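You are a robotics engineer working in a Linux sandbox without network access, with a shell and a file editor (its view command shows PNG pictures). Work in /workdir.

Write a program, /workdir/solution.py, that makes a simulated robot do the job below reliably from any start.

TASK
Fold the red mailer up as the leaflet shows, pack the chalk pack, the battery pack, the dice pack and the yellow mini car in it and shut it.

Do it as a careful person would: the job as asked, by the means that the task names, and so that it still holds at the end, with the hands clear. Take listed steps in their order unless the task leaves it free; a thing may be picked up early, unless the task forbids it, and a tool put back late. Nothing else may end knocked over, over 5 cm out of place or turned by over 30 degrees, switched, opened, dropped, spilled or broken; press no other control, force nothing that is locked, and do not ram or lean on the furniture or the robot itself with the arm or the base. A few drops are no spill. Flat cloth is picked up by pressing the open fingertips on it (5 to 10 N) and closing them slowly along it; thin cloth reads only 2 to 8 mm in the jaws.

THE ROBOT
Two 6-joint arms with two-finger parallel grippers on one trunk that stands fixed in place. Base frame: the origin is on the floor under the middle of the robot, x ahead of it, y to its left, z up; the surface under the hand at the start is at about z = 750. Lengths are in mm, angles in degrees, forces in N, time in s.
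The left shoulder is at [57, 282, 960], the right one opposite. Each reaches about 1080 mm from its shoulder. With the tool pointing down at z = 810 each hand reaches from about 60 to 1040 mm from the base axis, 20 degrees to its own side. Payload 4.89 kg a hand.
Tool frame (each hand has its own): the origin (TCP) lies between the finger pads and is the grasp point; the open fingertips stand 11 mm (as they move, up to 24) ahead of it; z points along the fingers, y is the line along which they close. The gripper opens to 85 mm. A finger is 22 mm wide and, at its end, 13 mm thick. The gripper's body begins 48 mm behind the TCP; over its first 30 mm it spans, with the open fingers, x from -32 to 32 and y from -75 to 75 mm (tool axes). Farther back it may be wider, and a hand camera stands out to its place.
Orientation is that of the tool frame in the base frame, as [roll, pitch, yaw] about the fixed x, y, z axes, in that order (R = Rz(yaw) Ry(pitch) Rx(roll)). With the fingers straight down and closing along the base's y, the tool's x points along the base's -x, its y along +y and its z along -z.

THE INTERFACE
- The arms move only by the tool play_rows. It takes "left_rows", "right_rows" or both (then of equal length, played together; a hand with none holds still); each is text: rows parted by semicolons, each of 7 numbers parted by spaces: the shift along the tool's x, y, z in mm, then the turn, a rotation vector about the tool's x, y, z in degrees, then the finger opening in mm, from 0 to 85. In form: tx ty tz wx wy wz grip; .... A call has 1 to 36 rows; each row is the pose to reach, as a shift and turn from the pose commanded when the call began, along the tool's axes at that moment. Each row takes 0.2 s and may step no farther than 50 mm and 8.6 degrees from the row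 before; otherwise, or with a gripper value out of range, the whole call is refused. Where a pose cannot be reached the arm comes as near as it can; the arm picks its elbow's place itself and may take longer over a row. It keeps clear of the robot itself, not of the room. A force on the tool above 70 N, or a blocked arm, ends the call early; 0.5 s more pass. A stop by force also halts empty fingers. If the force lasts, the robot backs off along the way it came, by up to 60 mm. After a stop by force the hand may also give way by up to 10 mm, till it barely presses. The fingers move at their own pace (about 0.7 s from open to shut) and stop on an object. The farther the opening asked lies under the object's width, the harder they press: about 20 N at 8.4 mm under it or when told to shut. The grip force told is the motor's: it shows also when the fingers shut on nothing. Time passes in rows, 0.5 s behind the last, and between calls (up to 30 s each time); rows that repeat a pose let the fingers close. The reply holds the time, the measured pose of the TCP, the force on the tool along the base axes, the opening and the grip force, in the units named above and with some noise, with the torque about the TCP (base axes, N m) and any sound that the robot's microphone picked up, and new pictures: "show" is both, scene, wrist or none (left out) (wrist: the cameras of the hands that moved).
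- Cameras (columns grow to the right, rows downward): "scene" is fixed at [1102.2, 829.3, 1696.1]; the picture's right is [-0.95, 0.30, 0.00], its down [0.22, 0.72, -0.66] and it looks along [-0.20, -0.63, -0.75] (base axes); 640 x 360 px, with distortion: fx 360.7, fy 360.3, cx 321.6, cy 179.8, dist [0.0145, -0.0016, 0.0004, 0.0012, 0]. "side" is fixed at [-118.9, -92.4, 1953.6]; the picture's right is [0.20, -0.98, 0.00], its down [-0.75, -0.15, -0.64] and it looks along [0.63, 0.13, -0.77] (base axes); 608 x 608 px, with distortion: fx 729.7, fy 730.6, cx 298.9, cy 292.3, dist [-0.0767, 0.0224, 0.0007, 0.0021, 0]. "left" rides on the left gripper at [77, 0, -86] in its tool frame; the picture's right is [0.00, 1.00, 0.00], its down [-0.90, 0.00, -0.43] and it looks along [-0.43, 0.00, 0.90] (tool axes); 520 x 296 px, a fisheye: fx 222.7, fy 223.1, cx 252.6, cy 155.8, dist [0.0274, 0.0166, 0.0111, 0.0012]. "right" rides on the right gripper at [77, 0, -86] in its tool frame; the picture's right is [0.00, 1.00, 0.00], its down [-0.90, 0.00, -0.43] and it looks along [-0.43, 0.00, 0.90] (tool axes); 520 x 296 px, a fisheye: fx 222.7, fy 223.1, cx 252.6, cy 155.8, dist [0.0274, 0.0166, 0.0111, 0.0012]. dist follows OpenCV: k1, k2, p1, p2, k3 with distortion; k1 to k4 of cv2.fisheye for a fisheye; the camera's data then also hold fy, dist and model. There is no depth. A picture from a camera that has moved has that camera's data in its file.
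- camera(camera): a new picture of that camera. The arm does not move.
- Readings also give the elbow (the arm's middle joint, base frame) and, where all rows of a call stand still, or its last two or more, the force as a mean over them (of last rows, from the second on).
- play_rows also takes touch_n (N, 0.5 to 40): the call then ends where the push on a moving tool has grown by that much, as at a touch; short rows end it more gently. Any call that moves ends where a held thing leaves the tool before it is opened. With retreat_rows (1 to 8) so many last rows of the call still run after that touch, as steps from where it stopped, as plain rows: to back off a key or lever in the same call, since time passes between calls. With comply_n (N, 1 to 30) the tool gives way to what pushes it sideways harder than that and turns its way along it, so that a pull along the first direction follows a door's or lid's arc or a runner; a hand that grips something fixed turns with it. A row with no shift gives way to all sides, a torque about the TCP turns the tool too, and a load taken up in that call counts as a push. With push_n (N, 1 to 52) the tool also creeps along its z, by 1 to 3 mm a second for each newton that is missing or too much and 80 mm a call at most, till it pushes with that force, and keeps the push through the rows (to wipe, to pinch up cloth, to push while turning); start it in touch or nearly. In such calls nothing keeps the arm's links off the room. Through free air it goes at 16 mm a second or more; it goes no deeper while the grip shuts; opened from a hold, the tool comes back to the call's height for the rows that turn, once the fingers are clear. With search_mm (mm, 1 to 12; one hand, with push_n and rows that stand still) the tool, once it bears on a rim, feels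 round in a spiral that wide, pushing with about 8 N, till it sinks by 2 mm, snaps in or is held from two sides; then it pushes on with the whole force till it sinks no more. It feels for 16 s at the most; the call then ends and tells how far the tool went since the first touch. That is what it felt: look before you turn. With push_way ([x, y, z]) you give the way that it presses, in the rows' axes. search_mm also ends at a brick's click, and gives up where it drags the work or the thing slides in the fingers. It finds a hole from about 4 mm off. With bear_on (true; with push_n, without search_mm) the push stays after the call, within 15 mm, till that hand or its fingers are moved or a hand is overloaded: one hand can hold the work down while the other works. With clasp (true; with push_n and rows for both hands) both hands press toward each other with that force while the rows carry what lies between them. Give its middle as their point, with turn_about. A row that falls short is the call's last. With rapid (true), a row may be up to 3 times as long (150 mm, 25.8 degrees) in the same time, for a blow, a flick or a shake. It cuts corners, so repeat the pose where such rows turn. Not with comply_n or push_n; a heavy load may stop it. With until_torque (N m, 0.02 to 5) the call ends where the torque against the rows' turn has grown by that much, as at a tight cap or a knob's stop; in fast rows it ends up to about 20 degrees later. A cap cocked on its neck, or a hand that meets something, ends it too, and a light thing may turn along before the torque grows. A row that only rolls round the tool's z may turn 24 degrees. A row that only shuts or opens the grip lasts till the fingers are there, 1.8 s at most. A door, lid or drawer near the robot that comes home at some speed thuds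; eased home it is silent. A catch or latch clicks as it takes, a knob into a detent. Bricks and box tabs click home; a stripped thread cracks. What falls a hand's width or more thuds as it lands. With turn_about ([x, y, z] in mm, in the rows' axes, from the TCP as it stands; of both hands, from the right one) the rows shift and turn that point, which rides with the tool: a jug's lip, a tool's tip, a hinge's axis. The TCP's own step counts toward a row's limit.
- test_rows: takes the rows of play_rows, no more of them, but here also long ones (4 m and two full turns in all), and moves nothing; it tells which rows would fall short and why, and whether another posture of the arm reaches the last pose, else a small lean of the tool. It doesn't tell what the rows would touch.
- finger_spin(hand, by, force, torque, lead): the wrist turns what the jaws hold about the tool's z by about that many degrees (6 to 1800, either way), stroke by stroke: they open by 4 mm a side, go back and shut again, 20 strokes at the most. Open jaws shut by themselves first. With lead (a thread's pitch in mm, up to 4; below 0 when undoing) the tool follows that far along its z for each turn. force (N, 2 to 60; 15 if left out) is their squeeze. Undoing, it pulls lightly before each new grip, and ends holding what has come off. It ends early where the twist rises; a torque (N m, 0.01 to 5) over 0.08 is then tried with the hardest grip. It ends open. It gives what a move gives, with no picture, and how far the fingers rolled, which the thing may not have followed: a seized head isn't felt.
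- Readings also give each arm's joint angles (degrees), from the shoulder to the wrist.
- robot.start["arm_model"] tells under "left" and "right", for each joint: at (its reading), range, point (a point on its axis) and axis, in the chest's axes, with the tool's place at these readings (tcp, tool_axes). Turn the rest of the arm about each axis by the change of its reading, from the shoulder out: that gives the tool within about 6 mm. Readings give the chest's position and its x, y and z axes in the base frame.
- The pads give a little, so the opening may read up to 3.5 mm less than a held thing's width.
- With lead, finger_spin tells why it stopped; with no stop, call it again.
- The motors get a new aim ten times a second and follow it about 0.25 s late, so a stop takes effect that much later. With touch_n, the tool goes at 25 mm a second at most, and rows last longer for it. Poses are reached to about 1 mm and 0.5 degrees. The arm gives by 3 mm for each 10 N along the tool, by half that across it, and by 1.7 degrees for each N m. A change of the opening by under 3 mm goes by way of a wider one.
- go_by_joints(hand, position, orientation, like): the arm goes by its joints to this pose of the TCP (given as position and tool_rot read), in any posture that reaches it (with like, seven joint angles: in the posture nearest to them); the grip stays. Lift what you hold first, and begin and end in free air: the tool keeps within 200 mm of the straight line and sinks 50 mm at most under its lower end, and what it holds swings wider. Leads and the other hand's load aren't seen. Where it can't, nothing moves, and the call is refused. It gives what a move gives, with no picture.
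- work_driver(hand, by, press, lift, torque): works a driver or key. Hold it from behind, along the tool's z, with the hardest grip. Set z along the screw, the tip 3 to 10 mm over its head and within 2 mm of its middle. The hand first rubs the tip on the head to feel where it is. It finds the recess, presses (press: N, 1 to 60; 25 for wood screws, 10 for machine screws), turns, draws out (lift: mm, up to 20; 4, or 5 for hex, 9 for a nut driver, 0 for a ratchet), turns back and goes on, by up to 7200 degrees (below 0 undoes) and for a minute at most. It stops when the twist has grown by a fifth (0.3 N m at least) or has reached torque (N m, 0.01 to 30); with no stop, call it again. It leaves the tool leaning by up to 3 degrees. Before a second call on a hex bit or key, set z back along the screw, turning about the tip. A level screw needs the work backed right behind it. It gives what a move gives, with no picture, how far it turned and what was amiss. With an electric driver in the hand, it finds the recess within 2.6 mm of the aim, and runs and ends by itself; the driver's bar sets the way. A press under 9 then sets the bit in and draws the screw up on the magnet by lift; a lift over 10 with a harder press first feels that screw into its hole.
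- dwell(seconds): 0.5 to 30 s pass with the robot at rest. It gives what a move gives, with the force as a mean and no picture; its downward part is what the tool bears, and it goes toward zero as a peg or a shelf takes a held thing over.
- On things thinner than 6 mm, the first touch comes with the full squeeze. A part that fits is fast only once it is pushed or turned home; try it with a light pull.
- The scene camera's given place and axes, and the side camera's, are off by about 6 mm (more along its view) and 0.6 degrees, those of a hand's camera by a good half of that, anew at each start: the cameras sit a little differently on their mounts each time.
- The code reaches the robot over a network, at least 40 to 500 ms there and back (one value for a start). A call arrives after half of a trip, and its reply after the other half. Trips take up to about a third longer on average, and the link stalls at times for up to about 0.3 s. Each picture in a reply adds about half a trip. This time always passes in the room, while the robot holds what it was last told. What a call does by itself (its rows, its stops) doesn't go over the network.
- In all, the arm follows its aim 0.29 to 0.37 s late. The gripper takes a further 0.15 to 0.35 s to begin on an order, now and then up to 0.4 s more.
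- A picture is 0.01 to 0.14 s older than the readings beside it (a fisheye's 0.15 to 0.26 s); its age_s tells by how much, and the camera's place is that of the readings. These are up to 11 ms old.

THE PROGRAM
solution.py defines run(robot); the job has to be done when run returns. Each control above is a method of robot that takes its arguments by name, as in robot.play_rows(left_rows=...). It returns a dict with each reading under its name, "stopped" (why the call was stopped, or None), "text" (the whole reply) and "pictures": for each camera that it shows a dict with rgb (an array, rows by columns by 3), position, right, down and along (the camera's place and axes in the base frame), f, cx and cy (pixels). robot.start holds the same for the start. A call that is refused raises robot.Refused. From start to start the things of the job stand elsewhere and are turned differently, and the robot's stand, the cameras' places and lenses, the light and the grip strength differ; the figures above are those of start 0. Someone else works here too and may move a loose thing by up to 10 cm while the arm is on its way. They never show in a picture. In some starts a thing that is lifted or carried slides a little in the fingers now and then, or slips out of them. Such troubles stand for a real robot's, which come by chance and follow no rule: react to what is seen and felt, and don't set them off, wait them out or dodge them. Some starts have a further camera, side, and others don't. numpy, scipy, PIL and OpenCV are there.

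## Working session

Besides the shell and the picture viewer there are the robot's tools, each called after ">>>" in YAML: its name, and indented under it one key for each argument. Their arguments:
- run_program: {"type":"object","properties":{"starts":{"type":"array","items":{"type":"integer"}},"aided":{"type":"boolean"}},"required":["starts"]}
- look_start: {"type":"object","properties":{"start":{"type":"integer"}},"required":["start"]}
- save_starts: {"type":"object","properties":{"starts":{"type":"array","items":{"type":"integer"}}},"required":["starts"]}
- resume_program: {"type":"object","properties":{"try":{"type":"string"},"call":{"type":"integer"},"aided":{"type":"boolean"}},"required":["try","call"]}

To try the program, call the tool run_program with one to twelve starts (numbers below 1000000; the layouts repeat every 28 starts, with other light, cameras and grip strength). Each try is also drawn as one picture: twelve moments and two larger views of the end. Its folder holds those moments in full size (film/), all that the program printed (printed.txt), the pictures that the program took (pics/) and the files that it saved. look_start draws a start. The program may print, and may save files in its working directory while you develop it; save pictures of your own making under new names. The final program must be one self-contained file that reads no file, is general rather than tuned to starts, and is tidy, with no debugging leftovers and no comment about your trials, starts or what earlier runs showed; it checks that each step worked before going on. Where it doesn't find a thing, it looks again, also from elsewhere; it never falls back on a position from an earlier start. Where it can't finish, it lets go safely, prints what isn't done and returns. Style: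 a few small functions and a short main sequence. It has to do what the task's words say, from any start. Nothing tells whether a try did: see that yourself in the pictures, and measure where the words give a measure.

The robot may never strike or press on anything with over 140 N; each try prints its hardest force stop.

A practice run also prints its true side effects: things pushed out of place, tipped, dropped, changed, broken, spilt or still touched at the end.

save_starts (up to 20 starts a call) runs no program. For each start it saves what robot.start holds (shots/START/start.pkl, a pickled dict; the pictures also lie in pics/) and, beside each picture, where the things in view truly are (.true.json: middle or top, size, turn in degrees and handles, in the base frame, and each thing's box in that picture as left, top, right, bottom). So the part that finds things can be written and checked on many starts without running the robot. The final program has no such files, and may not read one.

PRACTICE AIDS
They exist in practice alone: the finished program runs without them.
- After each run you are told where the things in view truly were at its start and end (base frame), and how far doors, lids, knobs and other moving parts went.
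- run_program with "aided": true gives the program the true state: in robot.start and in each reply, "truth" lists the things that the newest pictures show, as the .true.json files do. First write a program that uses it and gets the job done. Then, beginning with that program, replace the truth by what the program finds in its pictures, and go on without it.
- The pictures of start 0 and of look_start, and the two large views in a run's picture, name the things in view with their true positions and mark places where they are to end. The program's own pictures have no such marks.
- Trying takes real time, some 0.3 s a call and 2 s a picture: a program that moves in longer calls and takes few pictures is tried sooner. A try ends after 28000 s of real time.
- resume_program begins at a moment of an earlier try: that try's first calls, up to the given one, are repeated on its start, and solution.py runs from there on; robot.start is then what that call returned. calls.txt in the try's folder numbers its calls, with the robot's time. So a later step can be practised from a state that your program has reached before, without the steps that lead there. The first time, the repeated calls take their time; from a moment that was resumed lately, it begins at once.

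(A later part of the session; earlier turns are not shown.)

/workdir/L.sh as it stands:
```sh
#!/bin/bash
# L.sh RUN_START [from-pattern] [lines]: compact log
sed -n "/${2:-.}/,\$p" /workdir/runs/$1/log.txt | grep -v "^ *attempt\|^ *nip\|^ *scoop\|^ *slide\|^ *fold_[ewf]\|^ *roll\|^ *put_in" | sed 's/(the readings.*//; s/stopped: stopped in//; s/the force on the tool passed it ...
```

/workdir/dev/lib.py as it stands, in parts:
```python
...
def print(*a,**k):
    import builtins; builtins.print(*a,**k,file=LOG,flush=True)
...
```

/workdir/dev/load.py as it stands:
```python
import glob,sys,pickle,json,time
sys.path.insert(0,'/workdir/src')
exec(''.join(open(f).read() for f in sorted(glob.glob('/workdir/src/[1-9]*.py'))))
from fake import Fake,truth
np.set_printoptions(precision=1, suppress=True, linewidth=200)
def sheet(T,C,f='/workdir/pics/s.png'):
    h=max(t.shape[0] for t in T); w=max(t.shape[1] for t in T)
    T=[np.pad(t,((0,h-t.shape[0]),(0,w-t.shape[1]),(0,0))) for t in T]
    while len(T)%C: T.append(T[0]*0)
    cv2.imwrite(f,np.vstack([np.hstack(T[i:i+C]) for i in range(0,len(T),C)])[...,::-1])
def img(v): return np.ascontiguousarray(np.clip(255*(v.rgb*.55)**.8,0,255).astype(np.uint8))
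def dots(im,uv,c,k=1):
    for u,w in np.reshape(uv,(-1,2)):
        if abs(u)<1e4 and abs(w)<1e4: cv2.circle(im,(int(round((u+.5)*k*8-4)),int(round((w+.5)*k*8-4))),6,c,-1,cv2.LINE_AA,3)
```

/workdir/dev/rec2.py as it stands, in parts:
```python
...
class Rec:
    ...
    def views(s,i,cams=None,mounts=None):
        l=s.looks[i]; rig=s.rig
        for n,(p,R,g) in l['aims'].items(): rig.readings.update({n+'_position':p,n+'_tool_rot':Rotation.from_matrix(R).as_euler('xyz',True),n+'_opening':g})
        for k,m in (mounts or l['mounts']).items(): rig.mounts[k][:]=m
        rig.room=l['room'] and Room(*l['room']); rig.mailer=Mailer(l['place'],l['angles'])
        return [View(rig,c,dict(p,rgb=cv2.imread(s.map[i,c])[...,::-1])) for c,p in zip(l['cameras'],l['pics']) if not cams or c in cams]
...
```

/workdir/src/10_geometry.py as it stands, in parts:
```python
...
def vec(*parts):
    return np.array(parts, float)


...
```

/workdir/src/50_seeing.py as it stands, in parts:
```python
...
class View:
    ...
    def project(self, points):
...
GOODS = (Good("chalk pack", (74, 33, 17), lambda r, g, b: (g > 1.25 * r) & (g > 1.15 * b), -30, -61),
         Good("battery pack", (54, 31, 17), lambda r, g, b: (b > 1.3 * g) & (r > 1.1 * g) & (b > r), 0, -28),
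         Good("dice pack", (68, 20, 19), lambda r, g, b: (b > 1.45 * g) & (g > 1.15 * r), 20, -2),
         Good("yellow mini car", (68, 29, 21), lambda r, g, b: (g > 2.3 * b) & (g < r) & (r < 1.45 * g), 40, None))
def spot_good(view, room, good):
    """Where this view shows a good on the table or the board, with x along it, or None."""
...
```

```bash
cd /workdir; cp -r src src_054; for s in 6 9 10 15 41 79; do echo "== $s"; grep -E "TROUBLE|SHIFT|^[A-Z].* way|MOVE" runs/054_start$s/log.txt | sed 's/ way.*//; s/MOVE.*/>/; s/THE //; s/ WALL//; s/FOLD //' | tr '\n' ',' | cut -c1-520; echo; done; ./L.sh 054_start79 "PACK THE YELLOW" 26 110
```

```text
== 6
RAISE FRONT,>,BACK,FRONT,RIGHT EARS,>,LEFT EARS,ROLL LEFT SIDE,ROLL RIGHT SIDE,RIGHT LID WING,>,LEFT LID WING,CREASE TUCK FLAP,PACK CHALK PACK,PACK BATTERY PACK,>,PACK DICE PACK,PACK YELLOW MINI CAR,SHUT LID,

== 9
RAISE FRONT,BACK,>,FRONT,RIGHT EARS,LEFT EARS,ROLL LEFT SIDE,ROLL RIGHT SIDE,RIGHT LID WING,>,LEFT LID WING,CREASE TUCK FLAP,PACK CHALK PACK,PACK BATTERY PACK,  SHIFT [-20. -10.   0.],PACK BATTERY PACK,PACK DICE PACK,PACK YELLOW MINI CAR,SHUT LID,

== 10
RAISE FRONT,BACK,FRONT,RIGHT EARS,>,LEFT EARS,ROLL LEFT SIDE,ROLL RIGHT SIDE,RIGHT LID WING,>,LEFT LID WING,>,CREASE TUCK FLAP,PACK CHALK PACK,PACK BATTERY PACK,PACK DICE PACK,PACK YELLOW MINI CAR,SHUT LID,

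== 15
RAISE FRONT,>,BACK,FRONT,RIGHT EARS,>,LEFT EARS,ROLL LEFT SIDE,ROLL RIGHT SIDE,RIGHT LID WING,>,LEFT LID WING,CREASE TUCK FLAP,  TROUBLE the left hand fell short c476,>,CREASE TUCK FLAP,PACK CHALK PACK,PACK BATTERY PACK,PACK DICE PACK,PACK YELLOW MINI CAR,SHUT LID,

== 41
RAISE FRONT,>,BACK,FRONT,>,RIGHT EARS,>,LEFT EARS,ROLL LEFT SIDE,ROLL RIGHT SIDE,>,RIGHT LID WING,>,  TROUBLE there is no room for it,>,LEFT LID WING,>,CREASE TUCK FLAP,PACK CHALK PACK,PACK BATTERY PACK,PACK DICE PACK,PACK YELLOW MINI CAR,SHUT LID,

== 79
RAISE FRONT,>,BACK,FRONT,>,RIGHT EARS,LEFT EARS,ROLL LEFT SIDE,ROLL RIGHT SIDE,>,RIGHT LID WING,>,LEFT LID WING,>,CREASE TUCK FLAP,PACK CHALK PACK,  SHIFT [20. 10.  0.],PACK CHALK PACK,PACK BATTERY PACK,PACK DICE PACK,PACK YELLOW MINI CAR,  TROUBLE the yellow mini car does not stay put c745,PACK YELLOW MINI CAR,SHUT LID,

PACK THE YELLOW MINI CAR way 0 left c695 t1359
  search #91 yellow mini car [342.  -4.] in box [ 123. -400.] ERR [-1.2  6.6] 1
  search #92 yellow mini car [341.  -9.] in box [ 127. -402.] ERR [-2.3  2.5] -1
  search #94 yellow mini car [337.   1.] in box [ 116. -402.] ERR [-5.9 12.1] 1
  search #95 yellow mini car [340.  -8.] in box [ 126. -402.] ERR [-2.7  2.8] -0
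  search #97 yellow mini car [340.  -8.] in box [ 126. -403.] ERR [-3.   2.8] 1
  search #98 yellow mini car [341.  -8.] in box [ 126. -402.] ERR [-1.9  2.8] 1
  search #100 yellow mini car [342.  -8.] in box [ 126. -401.] ERR [-1.3  3.1] 2
  search #101 yellow mini car [341.  -8.] in box [ 126. -402.] ERR [-2.2  2.8] -1
  search #103 yellow mini car [341.  -9.] in box [ 127. -402.] ERR [-2.3  2.4] -1
  search #104 yellow mini car [341.  -8.] in box [ 127. -401.] ERR [-1.7  2.7] -1
  search #106 yellow mini car [341.  -8.] in box [ 126. -402.] ERR [-2.2  2.8] -1
  TROUBLE the yellow mini car does not stay put c745
 survey #107 c752 [674. 249. -70.] .94 ERR [ 1.2 -0.7 0.2] TRUE 
  search #108 yellow mini car [342.  -4.] in box [ 123. -399.] ERR [-1.   6.6] 0
PACK THE YELLOW MINI CAR way 0 left c754 t1425
  search #109 yellow mini car [342.  -4.] in box [ 123. -400.] ERR [-1.1  6.5] 0
  search #110 yellow mini car [341.  -8.] in box [ 126. -402.] ERR [-2.1  2.9] -0
  search #112 yellow mini car [337.   1.] in box [ 116. -402.] ERR [-5.9 12. ] 0
  search #113 yellow mini car [341.  -9.] in box [ 127. -402.] ERR [-2.4  2.3] -1
  search #115 yellow mini car [341.  -8.] in box [ 126. -402.] ERR [-2.1  3.3] -0
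  search #116 yellow mini car [341.  -8.] in box [ 126. -402.] ERR [-2.1  2.8] -0
  search #118 yellow mini car [341.  -8.] in box [ 127. -402.] ERR [-1.8  2.8] -0
  search #119 yellow mini car [337.   1.] in box [ 117. -402.] ERR [-5.6 11.7] -0
 survey #122 c813 [676. 245. -70.] .94 ERR [ 0.9 -0.4 0.3] TRUE 
  search #123 yellow mini car [705. 211.] in box [41. 16.] ERR [ 0.9 -3.7] 1
```

View /workdir/runs/054_start79/film.png

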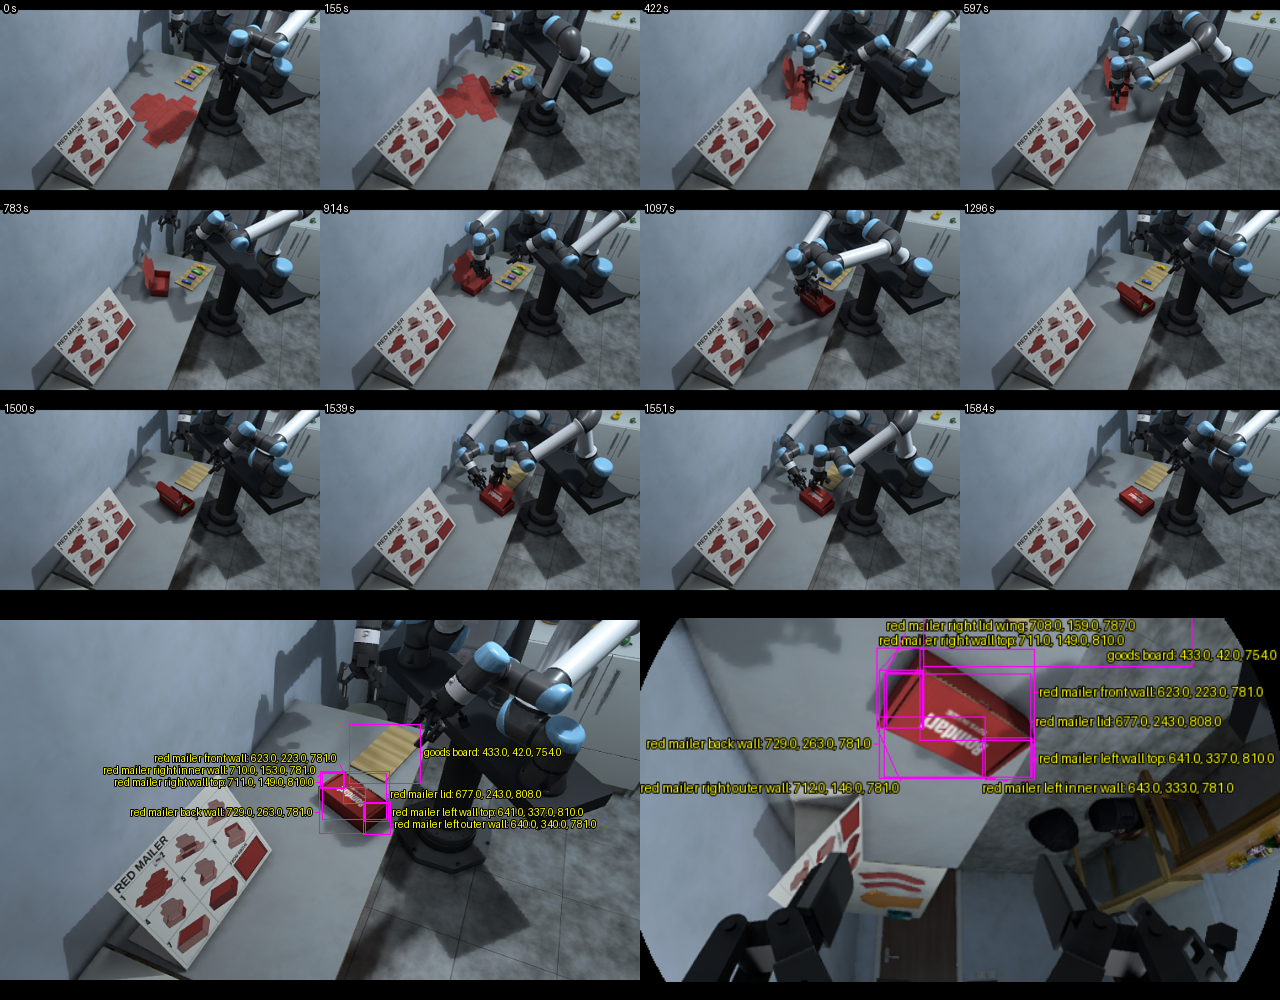

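```bash
cd /workdir/dev; cat > /tmp/t.py <<'E'
import sys; sys.path.insert(0,'/workdir/dev')
from rec2 import *
r=Rec('054_start79'); T=[]; g=GOODS[3]
for i in (92,93,94,96):
    v=r.views(i)[0]; t=r.looks[92]['truth'][g.name]; c=v.project(vec(*t['centre'])).astype(int); im=img(v)
    m=g.colour(*v.rgb.transpose(2,0,1))&(v.rgb.max(2)>.2); im2=im.copy(); im2[m]=(255,0,255)
    sl=np.s_[max(0,c[1]-65):c[1]+65,c[0]-45:c[0]+45]
    T+=[cv2.resize(x[sl],None,fx=2.5,fy=2.5,interpolation=cv2.INTER_NEAREST) for x in (im,im2)]
    p=spot_good(v,r.rig.room,g); print(i,p and p.p[:2]-t['centre'][:2]); 
    if i==93: print(np.round(v.rgb[c[1]-60:c[1]+60:8,c[0]]*100).astype(int).tolist())
sheet(T,8)
E
OMP_NUM_THREADS=1 python3 /tmp/t.py
```

```text
92 [-2.3  2.5]
93 [-7.5 15.4]
[[80, 75, 59], [62, 57, 46], [106, 98, 44], [107, 96, 36], [97, 88, 22], [98, 88, 22], [105, 95, 33], [96, 89, 32], [74, 69, 31], [66, 63, 30], [76, 74, 49], [82, 78, 35], [98, 91, 47], [93, 88, 69], [95, 90, 70]]
94 [-5.9 12.1]
96 [-7.6 15.4]
```

View /workdir/pics/s.png

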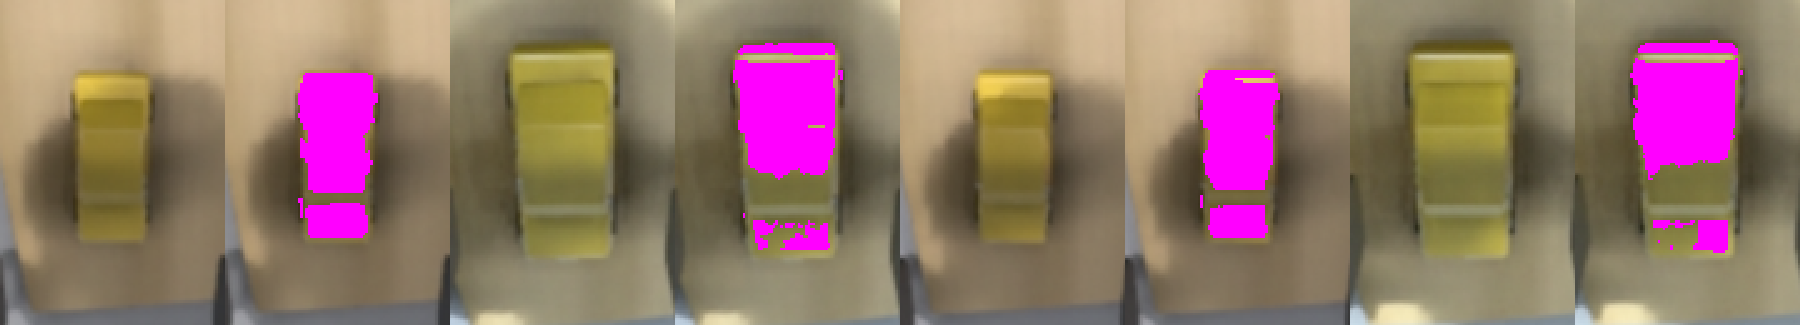

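```bash
cd /workdir; ls; ls src dev; wc -l src/*.py
```

```text
L.sh
T.sh
__pycache__
dev
geo.py
pics
runs
shots
solution.py
src
src_046
src_051
src_054
start0
summ.py
dev:
arm_b.pkl
e1.py
e10.py
e11.py
e12.py
e13.py
e14.py
e15.py
e16.py
e17.py
e18.py
e19.py
e2.py
e3.py
e4.py
e5.py
e6.py
e7.py
e8.py
e9.py
ed.py
kin.py
lib.py
load.py
maps.py
mk.sh
outl.npy
rec.py
rec2.py
room0.py
rooms.pkl
s6.py
sheet.py
show.sh
st1.py
t_arm.py
t_arm2.py
t_arm3.py
t_arm4.py
t_best.py
t_cal.py
t_card.py
t_dis.py
t_good.py
t_map.py
t_out.py
t_ov.py
t_pins.py
t_plan.py
t_room.py
t_tab.py
t_terms.py
t_top.py
t_trk.py
t_v.py
t_why.py
trk.pkl
vis.py

src:
10_geometry.py
20_mailer.py
30_arms.py
40_robot.py
50_seeing.py
60_plan.py
65_looking.py
70_steps.py
80_job.py
aid.py
dev.py
fake.py
mk.sh
show.sh
  179 src/10_geometry.py
  101 src/20_mailer.py
  128 src/30_arms.py
  166 src/40_robot.py
  398 src/50_seeing.py
  240 src/60_plan.py
   92 src/65_looking.py
  348 src/70_steps.py
  244 src/80_job.py
   47 src/aid.py
   83 src/dev.py
   24 src/fake.py
 2050 total
## context 6
finger-card friction == card-table (0.45): press-drag slips (60-80% with push_n 9; >=16N gives 70N spikes). Elbow real limit 157.5. Nip works over table edge (inner finger rests on base). dev/ed.py sub() helper.
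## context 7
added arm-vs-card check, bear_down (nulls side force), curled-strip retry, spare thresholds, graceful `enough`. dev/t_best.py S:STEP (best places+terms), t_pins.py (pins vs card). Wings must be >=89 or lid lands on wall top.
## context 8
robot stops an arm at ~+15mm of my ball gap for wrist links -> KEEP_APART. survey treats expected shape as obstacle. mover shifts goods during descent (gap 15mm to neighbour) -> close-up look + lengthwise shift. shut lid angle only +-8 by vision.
```

```bash
cd /workdir/src; cat 10_geometry.py 20_mailer.py 30_arms.py
```

```text
"""Fold the red mailer, pack the four goods in it and shut it.

One hand pins the mailer to the table while the other works on a crease.  Before each step the mailer is
measured in the pictures and the step is rehearsed against a model of the arms and the room; where it
would not fit, the mailer is first slid to a better place.  Units are mm, degrees, N and s.
"""
import contextlib
import itertools
import re
from collections import namedtuple

import cv2
import numpy as np
from scipy import ndimage, sparse
from scipy.spatial import ConvexHull, cKDTree
from scipy.spatial.transform import Rotation

X, Y, Z = np.eye(3)
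TABLE = 750.0
HANDS = ("left", "right")
CAMERAS = ("scene", *HANDS)
OTHER = {"left": "right", "right": "left"}
BOTH = (1, -1)


class Trouble(Exception):
    """A step did not go as it should."""


# ---------------------------------------------------------------- geometry

def sin(degrees):
    return np.sin(np.radians(degrees))


def cos(degrees):
    return np.cos(np.radians(degrees))


def atan(y, x):
    return np.degrees(np.arctan2(y, x))


def wrap(degrees):
    return (degrees + 180) % 360 - 180


def vec(*parts):
    return np.array(parts, float)


def norm(v):
    return np.linalg.norm(v, axis=-1)


def unit(v):
    return v / norm(v)[..., None]


def dot(a, b):
    return (a * b).sum(-1)


def heading(degrees):
    return np.stack([cos(degrees), sin(degrees), 0 * degrees], -1)


def turn(axis, degrees):
    return Rotation.from_rotvec(np.multiply.outer(degrees, axis), degrees=True).as_matrix()


def axes(z, x):
    """Axes with this z and with x as near as may be to the given one."""
    z = unit(z)
    x = unit(x - z * (x @ z))
    return np.c_[x, np.cross(z, x), z]


class Pose:
    """A place and axes; for a tool also the finger opening."""

    def __init__(self, p, R, grip=0.0):
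        self.p, self.R, self.grip = np.asarray(p, float), R, grip

    def __matmul__(self, other):
        return Pose(self.p + self.R @ other.p, self.R @ other.R, other.grip)

    def inverse(self):
        return Pose(-self.R.T @ self.p, self.R.T)

    def apply(self, points):
        return self.p + points @ self.R.T

    def shifted(self, by):
        return Pose(self.p + by, self.R, self.grip)

    def backed(self, distance):
        return self.shifted(-distance * self.R[:, 2])

    def opened(self, grip):
        return Pose(self.p, self.R, grip)


WORLD = Pose((0, 0, 0), np.eye(3))


def on_table(x, y, yaw):
    return Pose((x, y, TABLE), turn(Z, yaw))


def apart(a, b):
    """How far two places (x, y, yaw) lie apart, with a degree counted as what it moves the mailer's rim."""
    x, y, yaw = (a - b).T
    return np.sqrt(x ** 2 + y ** 2 + (2.5 * wrap(yaw)) ** 2)


def placed(points, places):
    """The points of a thing that stands on the table, for each of the places (x, y, yaw)."""
    return at_height(places[:, :2], TABLE)[:, None] + points @ turn(Z, -places[:, 2])


def at_height(points, z):
    return np.c_[points, np.full(len(points), z)]


def in_batches(function, items, size):
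    """What a function gives for many items, worked out for a few at a time."""
    return np.hstack([function(items[i:i + size]) for i in range(0, len(items), size)] or [[]])


def rectangle(size):
    return [(s * size[0] / 2, t * size[1] / 2) for s, t in ((1, 1), (-1, 1), (-1, -1), (1, -1))]


def rim_of(outline, spacing):
    """Points along the sides of a polygon, and the outward direction at each."""
    corners = at_height(np.array(outline, float), 0)
    ahead = np.roll(corners, -1, 0)
    sense = np.sign(np.cross(corners, ahead)[:, 2].sum())
    points, outward = [], []
    for a, b in zip(corners, ahead):
        count = int(norm(b - a) / spacing) + 1
        points += [a + (b - a) * (i + .5) / count for i in range(count)]
        outward += [sense * np.cross(unit(b - a), Z)] * count
    return np.array(points), np.array(outward)


def between(poses, step=45, swing=8):
    """The poses after the first, with as many put between them as these limits ask for."""
    rows = []
    for a, b in zip(poses, poses[1:]):
        spin = Rotation.from_matrix(a.R.T @ b.R).as_rotvec(degrees=True)
        count = int(max(norm(b.p - a.p) / step, norm(spin) / swing)) + 1
        parts = np.arange(1, count + 1) / count
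        rows += [Pose(a.p + t * (b.p - a.p), a.R @ R, a.grip + t * (b.grip - a.grip))
                 for t, R in zip(parts, turn(spin, parts))]
    return rows


def finger_length(grip):
    """How far the fingertips stand ahead of the TCP."""
    return np.sqrt(57 ** 2 - (grip / 2 - 6) ** 2) - 32.7


def leaning(toward, degrees, camera):
    """Tool axes with the fingers down, the wrist tipped toward one side and the camera on another."""
    return axes(-Z * cos(degrees) - toward * sin(degrees), camera)


def tips(point, R, grip=0.0):
    """The tool pose that has the middle between the fingertips at the point."""
    return Pose(point - R[:, 2] * finger_length(grip), R, grip)


def outer_tip(point, out, lean, camera, slant=0.0):
    """The open tool, leaning outward and slanted sideways, with the end of the outer finger's pad at the point."""
    across, sideways = out * cos(lean) - Z * sin(lean), turn(out, slant)
    return tips(point + Z * 11 * abs(sin(slant)) - sideways @ across * 42.5, sideways @ leaning(out, lean, camera), 85)


# ---------------------------------------------------------------- the mailer
# Its frame lies on the table under the middle of the base, x to the right and y toward the lid.

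CARD = 2.7
HALF_DEPTH, WALL, LID, WING_ROOT = 56.6, 58.5, 109.4, 91.8
SIDE = {1: "right", -1: "left"}
Panel = namedtuple("Panel", "parent hinge out outline")


def cut_blank():
    """The panels of the flat blank, each with the crease on which it hangs."""
    def mirrored(half):
        return half + [(-x, y) for x, y in reversed(half)]

    def strip(x0, y0, x1, y1):
        return [(x0, -y0), (x1, -y1), (x1, y1), (x0, y0)]

    panels = {
        "base": Panel(None, None, None, mirrored([(103.2, -56.6), (103.2, 56.6)])),
        "front wall": Panel("base", -56.6 * Y, -Y, mirrored([(100, -56.6), (100, -115), (11.5, -115), (6, -105)])),
        "back wall": Panel("base", 56.6 * Y, Y, mirrored([(100, 56.6), (100, 115.1)])),
        "lid": Panel("back wall", 115.1 * Y, Y, mirrored([(91.8, 115.1), (91.8, 224.5)])),
        "tuck flap": Panel("lid", 224.5 * Y, Y, mirrored([(87.2, 224.5), (86.2, 260), (80, 271), (67, 276.3)])),
    }
    ear = [(100, 58.5), (151.5, 60), (151.5, 97), (126, 111), (100, 112.6)]
    wing = [(91.8, 116), (109, 123.5), (124, 137.5), (141, 163), (141, 199.5), (91.8, 217.3)]
    for s, side in SIDE.items():
        for name, parent, x, outline in (
                ("front ear", "front wall", 100, [(x, -y) for x, y in ear]),
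                ("back ear", "back wall", 100, ear),
                ("lid wing", "lid", WING_ROOT, wing),
                ("outer wall", "base", 103.2, strip(103.2, 56.6, 162.3, 56.6)),
                ("wall top", f"{side} outer wall", 162.3, strip(162.3, 53, 169.1, 53)),
                ("inner wall", f"{side} wall top", 169.1, strip(169.1, 53, 225, 50.3))):
            panels[f"{side} {name}"] = Panel(parent, s * x * X, s * X, [(s * x, y) for x, y in outline])
    return panels


def carried_by(name):
    """The panels that move when this one is folded."""
    return [name] + [far for near, panel in PANELS.items() if panel.parent == name for far in carried_by(near)]


def insides(spacing):
    """Evenly spread points inside each panel."""
    lattice = np.array(list(itertools.product(np.arange(-216, 217, spacing), np.arange(-110, 277, spacing), [1.0])))
    return {name: lattice[(lattice @ bounds.T).max(1) < 0] for name, bounds in BOUNDS.items()}


PANELS = cut_blank()
CREASES = list(PANELS)[1:]
RIMS = {name: rim_of(panel.outline, 7) for name, panel in PANELS.items()}
BOUNDS = {name: ConvexHull(panel.outline).equations for name, panel in PANELS.items()}
COARSE, FINE = insides(24), insides(8)
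FACES = {name: np.vstack([COARSE[name], RIMS[name][0][::5], at_height(PANELS[name].outline, 1)]) for name in PANELS}


def folded(angles):
    """The pose of each panel in the mailer's frame, for these angles of the creases."""
    poses = {"base": WORLD}
    turns = turn(np.cross([PANELS[name].out for name in CREASES], Z) * [[angles[name]] for name in CREASES], 1.0)
    for name, R in zip(CREASES, turns):
        hinge = PANELS[name].hinge + Z * CARD / 2
        poses[name] = poses[PANELS[name].parent] @ Pose(hinge - R @ hinge, R)
    return poses


class Mailer:
    """Where the mailer lies (x, y, yaw) and how far each of its creases is folded."""

    def __init__(self, place=(0, 0, 0), angles=()):
        self.place = vec(*place)
        self.angles = {**dict.fromkeys(CREASES, 0.0), **dict(angles)}

    @property
    def frame(self):
        return on_table(*self.place)

    def bent(self, angles):
        return Mailer(self.place, {**self.angles, **angles})

    def points(self, which=FACES):
        """Points all over the card, in the mailer's frame."""
        return np.vstack([pose.apply(which[name]) for name, pose in folded(self.angles).items()])

    def tree(self, angles=()):
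        """A search tree of points all over the card, as it is and as it would be with these angles."""
        return cKDTree(np.vstack([self.points(), self.bent(dict(angles)).points()]))

    @property
    def lid_lean(self):
        """How far the lid leans back from upright."""
        return 90 - self.angles["back wall"] - self.angles["lid"]

    def lid_axes(self, lean):
        """The middle of the lid's hinge, the way up the lid and the way out of its inner face, at this lean."""
        wall = self.angles["back wall"]
        hinge = vec(0, HALF_DEPTH + WALL * cos(wall), CARD / 2 + WALL * sin(wall))
        return hinge, vec(0, sin(lean), cos(lean)), vec(0, -cos(lean), sin(lean))


# ---------------------------------------------------------------- the arms and the room as solids

UPPER_ARM, FOREARM, WRIST_LINK, WRIST_OFFSET, WRIST_TO_TCP = 425.0, 392.2, 100.0, 134.0, 242.0
SHOULDER = {"left": vec(60, 420, 960), "right": vec(60, -420, 960)}
ARM_RADII = vec(62, 62, 62, 62, 50, 50, 50, 58, 46, 46, 48, 44, 42)
TOOL_RADII = vec(11, 11, 16, 16, 34, 34, 42, 24)
RADII = np.r_[ARM_RADII, TOOL_RADII]
KEEP_APART = RADII + np.r_[[8] * 8, 13, 8, 5, 0, -2, -5, -5, -5, -5, -3, -3, 2, -4]
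TOOL, FOREARM_ON, LINKS = slice(len(ARM_RADII), None), slice(4, None), slice(4, 10)
Posture = namedtuple("Posture", "balls slack")


def tool_balls(grip):
    """Centres of balls that fill the gripper and its camera, in the tool's frame."""
    finger, tip = grip / 2 + 5, finger_length(grip)
    return np.array([(0, finger, tip - 11), (0, -finger, tip - 11), (0, finger + 8, tip - 42),
                     (0, -finger - 8, tip - 42), (0, 38, -72), (0, -38, -72), (0, 0, -120), (77, 0, -90)])


def posture(name, poses, places=None):
    """An arm along a path, which is given in the base frame or else in the mailer's at each of the places.

    Gives the centres of balls that fill the arm and how far it stays from its limits, by place and pose.
    """
    origin, spin = np.zeros((1, 3)), np.eye(3)[None]
    if places is not None:
        origin, spin = at_height(places[:, :2], TABLE), turn(Z, places[:, 2])
    p = origin[:, None] + np.array([pose.p for pose in poses]) @ spin.transpose(0, 2, 1)
    R = spin[:, None] @ np.array([pose.R for pose in poses])
    hand, shoulder, z = (1 if name == "right" else -1), SHOULDER[name], R[..., 2]
    wrist = p - WRIST_TO_TCP * z
    reach = wrist - shoulder
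    radius = np.maximum(norm(reach[..., :2]), WRIST_OFFSET)
    out = heading(atan(reach[..., 1], reach[..., 0]) - hand * np.degrees(np.arcsin(WRIST_OFFSET / radius)))
    inward = hand * np.cross(Z, out)
    pitch = atan(dot(z, out), -z[..., 2])[..., None]
    link = out * cos(pitch) + Z * sin(pitch)
    knuckle = wrist - WRIST_LINK * link
    far, high = dot(knuckle - shoulder, out), knuckle[..., 2] - shoulder[2]
    span = np.hypot(far, high)
    bend = np.degrees(np.arccos(np.clip((span ** 2 - UPPER_ARM ** 2 - FOREARM ** 2) / (2 * UPPER_ARM * FOREARM), -1, 1)))
    lift = atan(far, high) - atan(FOREARM * sin(bend), UPPER_ARM + FOREARM * cos(bend))
    elbow = shoulder + UPPER_ARM * (out * sin(lift)[..., None] + Z * cos(lift)[..., None])
    cuff = knuckle - 127 * inward
    roll = atan(-dot(R[..., 0], np.cross(z, link)), -dot(R[..., 0], link))
    slack = np.min([UPPER_ARM + FOREARM - span, radius - WRIST_OFFSET - 50, 4 * (157.5 - bend), 4 * (lift + 90),
                    4 * (lift + bend + pitch[..., 0] + 60), 4 * (174 - abs(roll)), 400 * (.93 - abs(dot(z, inward))),
                    cuff[..., 2] - TABLE - 73], 0)
    slack[:, 1:][abs(np.diff(roll)) > 180] = -100
    arm = [shoulder + 138 * inward + t * (elbow - shoulder) for t in (0, .5, 1)]
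    arm += [elbow + t * (cuff - elbow) for t in (0, .3, .55, .8, 1)]
    arm += [knuckle - 20 * link, knuckle + 30 * link, wrist - 20 * z, wrist + 30 * z, wrist + 80 * z]
    tool = p[..., None, :] + np.array([tool_balls(pose.grip) for pose in poses]) @ R.swapaxes(-1, -2)
    return Posture(np.concatenate([np.stack(arm, -2), tool], -2).astype(np.float32), slack)


def gap_between(balls, still):
    """The least gap, by place, between an arm on its path and the other at rest."""
    squares = dot(balls, balls)[..., None] + dot(still, still)[..., None, :] - 2 * balls @ still.swapaxes(-1, -2)
    return (np.sqrt(np.maximum(squares.min(-3), 0)) - KEEP_APART[:, None] - KEEP_APART).min((-1, -2))


def gap_to_card(card, balls, places, part=LINKS):
    """The least gap, by place, between a part of an arm on its path and the points of the mailer in a tree."""
    local = (balls[..., part, :] - at_height(places[:, :2], TABLE)[:, None, None]) @ turn(Z, places[:, 2])[:, None]
    return (card.query(local, distance_upper_bound=110)[0] - RADII[part]).min((-1, -2))


class Solid:
    """A convex solid, bounded by planes, each given as a point and an outward normal."""

    def __init__(self, *planes):
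        self.planes = planes
        self.normals = np.array([normal for _, normal in planes], np.float32)
        self.offsets = np.array([point @ normal for point, normal in planes], np.float32)

    def distance(self, points):
        return (self.normals @ points.reshape(-1, 3).T - self.offsets[:, None]).max(0).reshape(points.shape[:-1])


def block(frame, size):
    """A block that stands on the frame's origin."""
    sides = [(frame.apply(s * axis * half), frame.R @ (s * axis))
             for axis, half in ((X, size[0] / 2), (Y, size[1] / 2)) for s in BOTH]
    return Solid(*sides, (frame.apply(Z * size[2]), Z))


DEPTH, SHEET, BOARD = 600, (420, 297), (150, 300, 9)
LEANING_SHEET = Pose(SHEET[1] / 2 * vec(0, sin(30), cos(30)), turn(X, 60))


def leaflet_sheet(place):
    return on_table(*place) @ LEANING_SHEET


class Room:
    """The places of the table's front edge, the leaflet and the board, and what has to keep clear of them."""

    def __init__(self, table, leaflet, board):
        self.table, self.leaflet, self.board = table, leaflet, board

    def solids(self):
        table, sheet = on_table(*self.table), leaflet_sheet(self.leaflet)
        tent = block(on_table(*self.leaflet) @ Pose(130 * Y, np.eye(3)), (SHEET[0], 260, 260))
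        return (Solid((table.apply(DEPTH * Y), -table.R[:, 1])), Solid(*tent.planes, (sheet.p, sheet.R[:, 2])),
                block(on_table(0, 0, 0), (380, 1160, 60)), block(on_table(*self.board), (*BOARD[:2], 32)))

    def gap(self, points, radii=0.0):
        return np.min([solid.distance(points) for solid in self.solids()], 0) - radii

    def support(self, points):
        """How far points lie within the table's front edge and between the things that stand on it."""
        x, y, _ = np.moveaxis(on_table(*self.table).inverse().apply(points), -1, 0)
        ends = on_table(*self.table).inverse().apply(at_height(np.array([self.leaflet[:2], self.board[:2]]), TABLE))[:, 0]
        return np.minimum(y, np.minimum(x - ends.min() + 80, ends.max() + 80 - x))

    def margin(self, arm):
        """How far an arm stays from its limits and from the room, by place."""
        return np.minimum(arm.slack, self.gap(arm.balls, RADII).min(-1)).min(-1)

    def mailer_margin(self, mailer, places):
        """How far the mailer stays from other things and its base from the table's edge, by place."""
        def margin(some):
            return np.minimum(self.gap(placed(points, some)).min(-1), self.support(placed(FACES["base"], some)).min(-1))

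        points = mailer.points()
        return in_batches(margin, places, 500)
```

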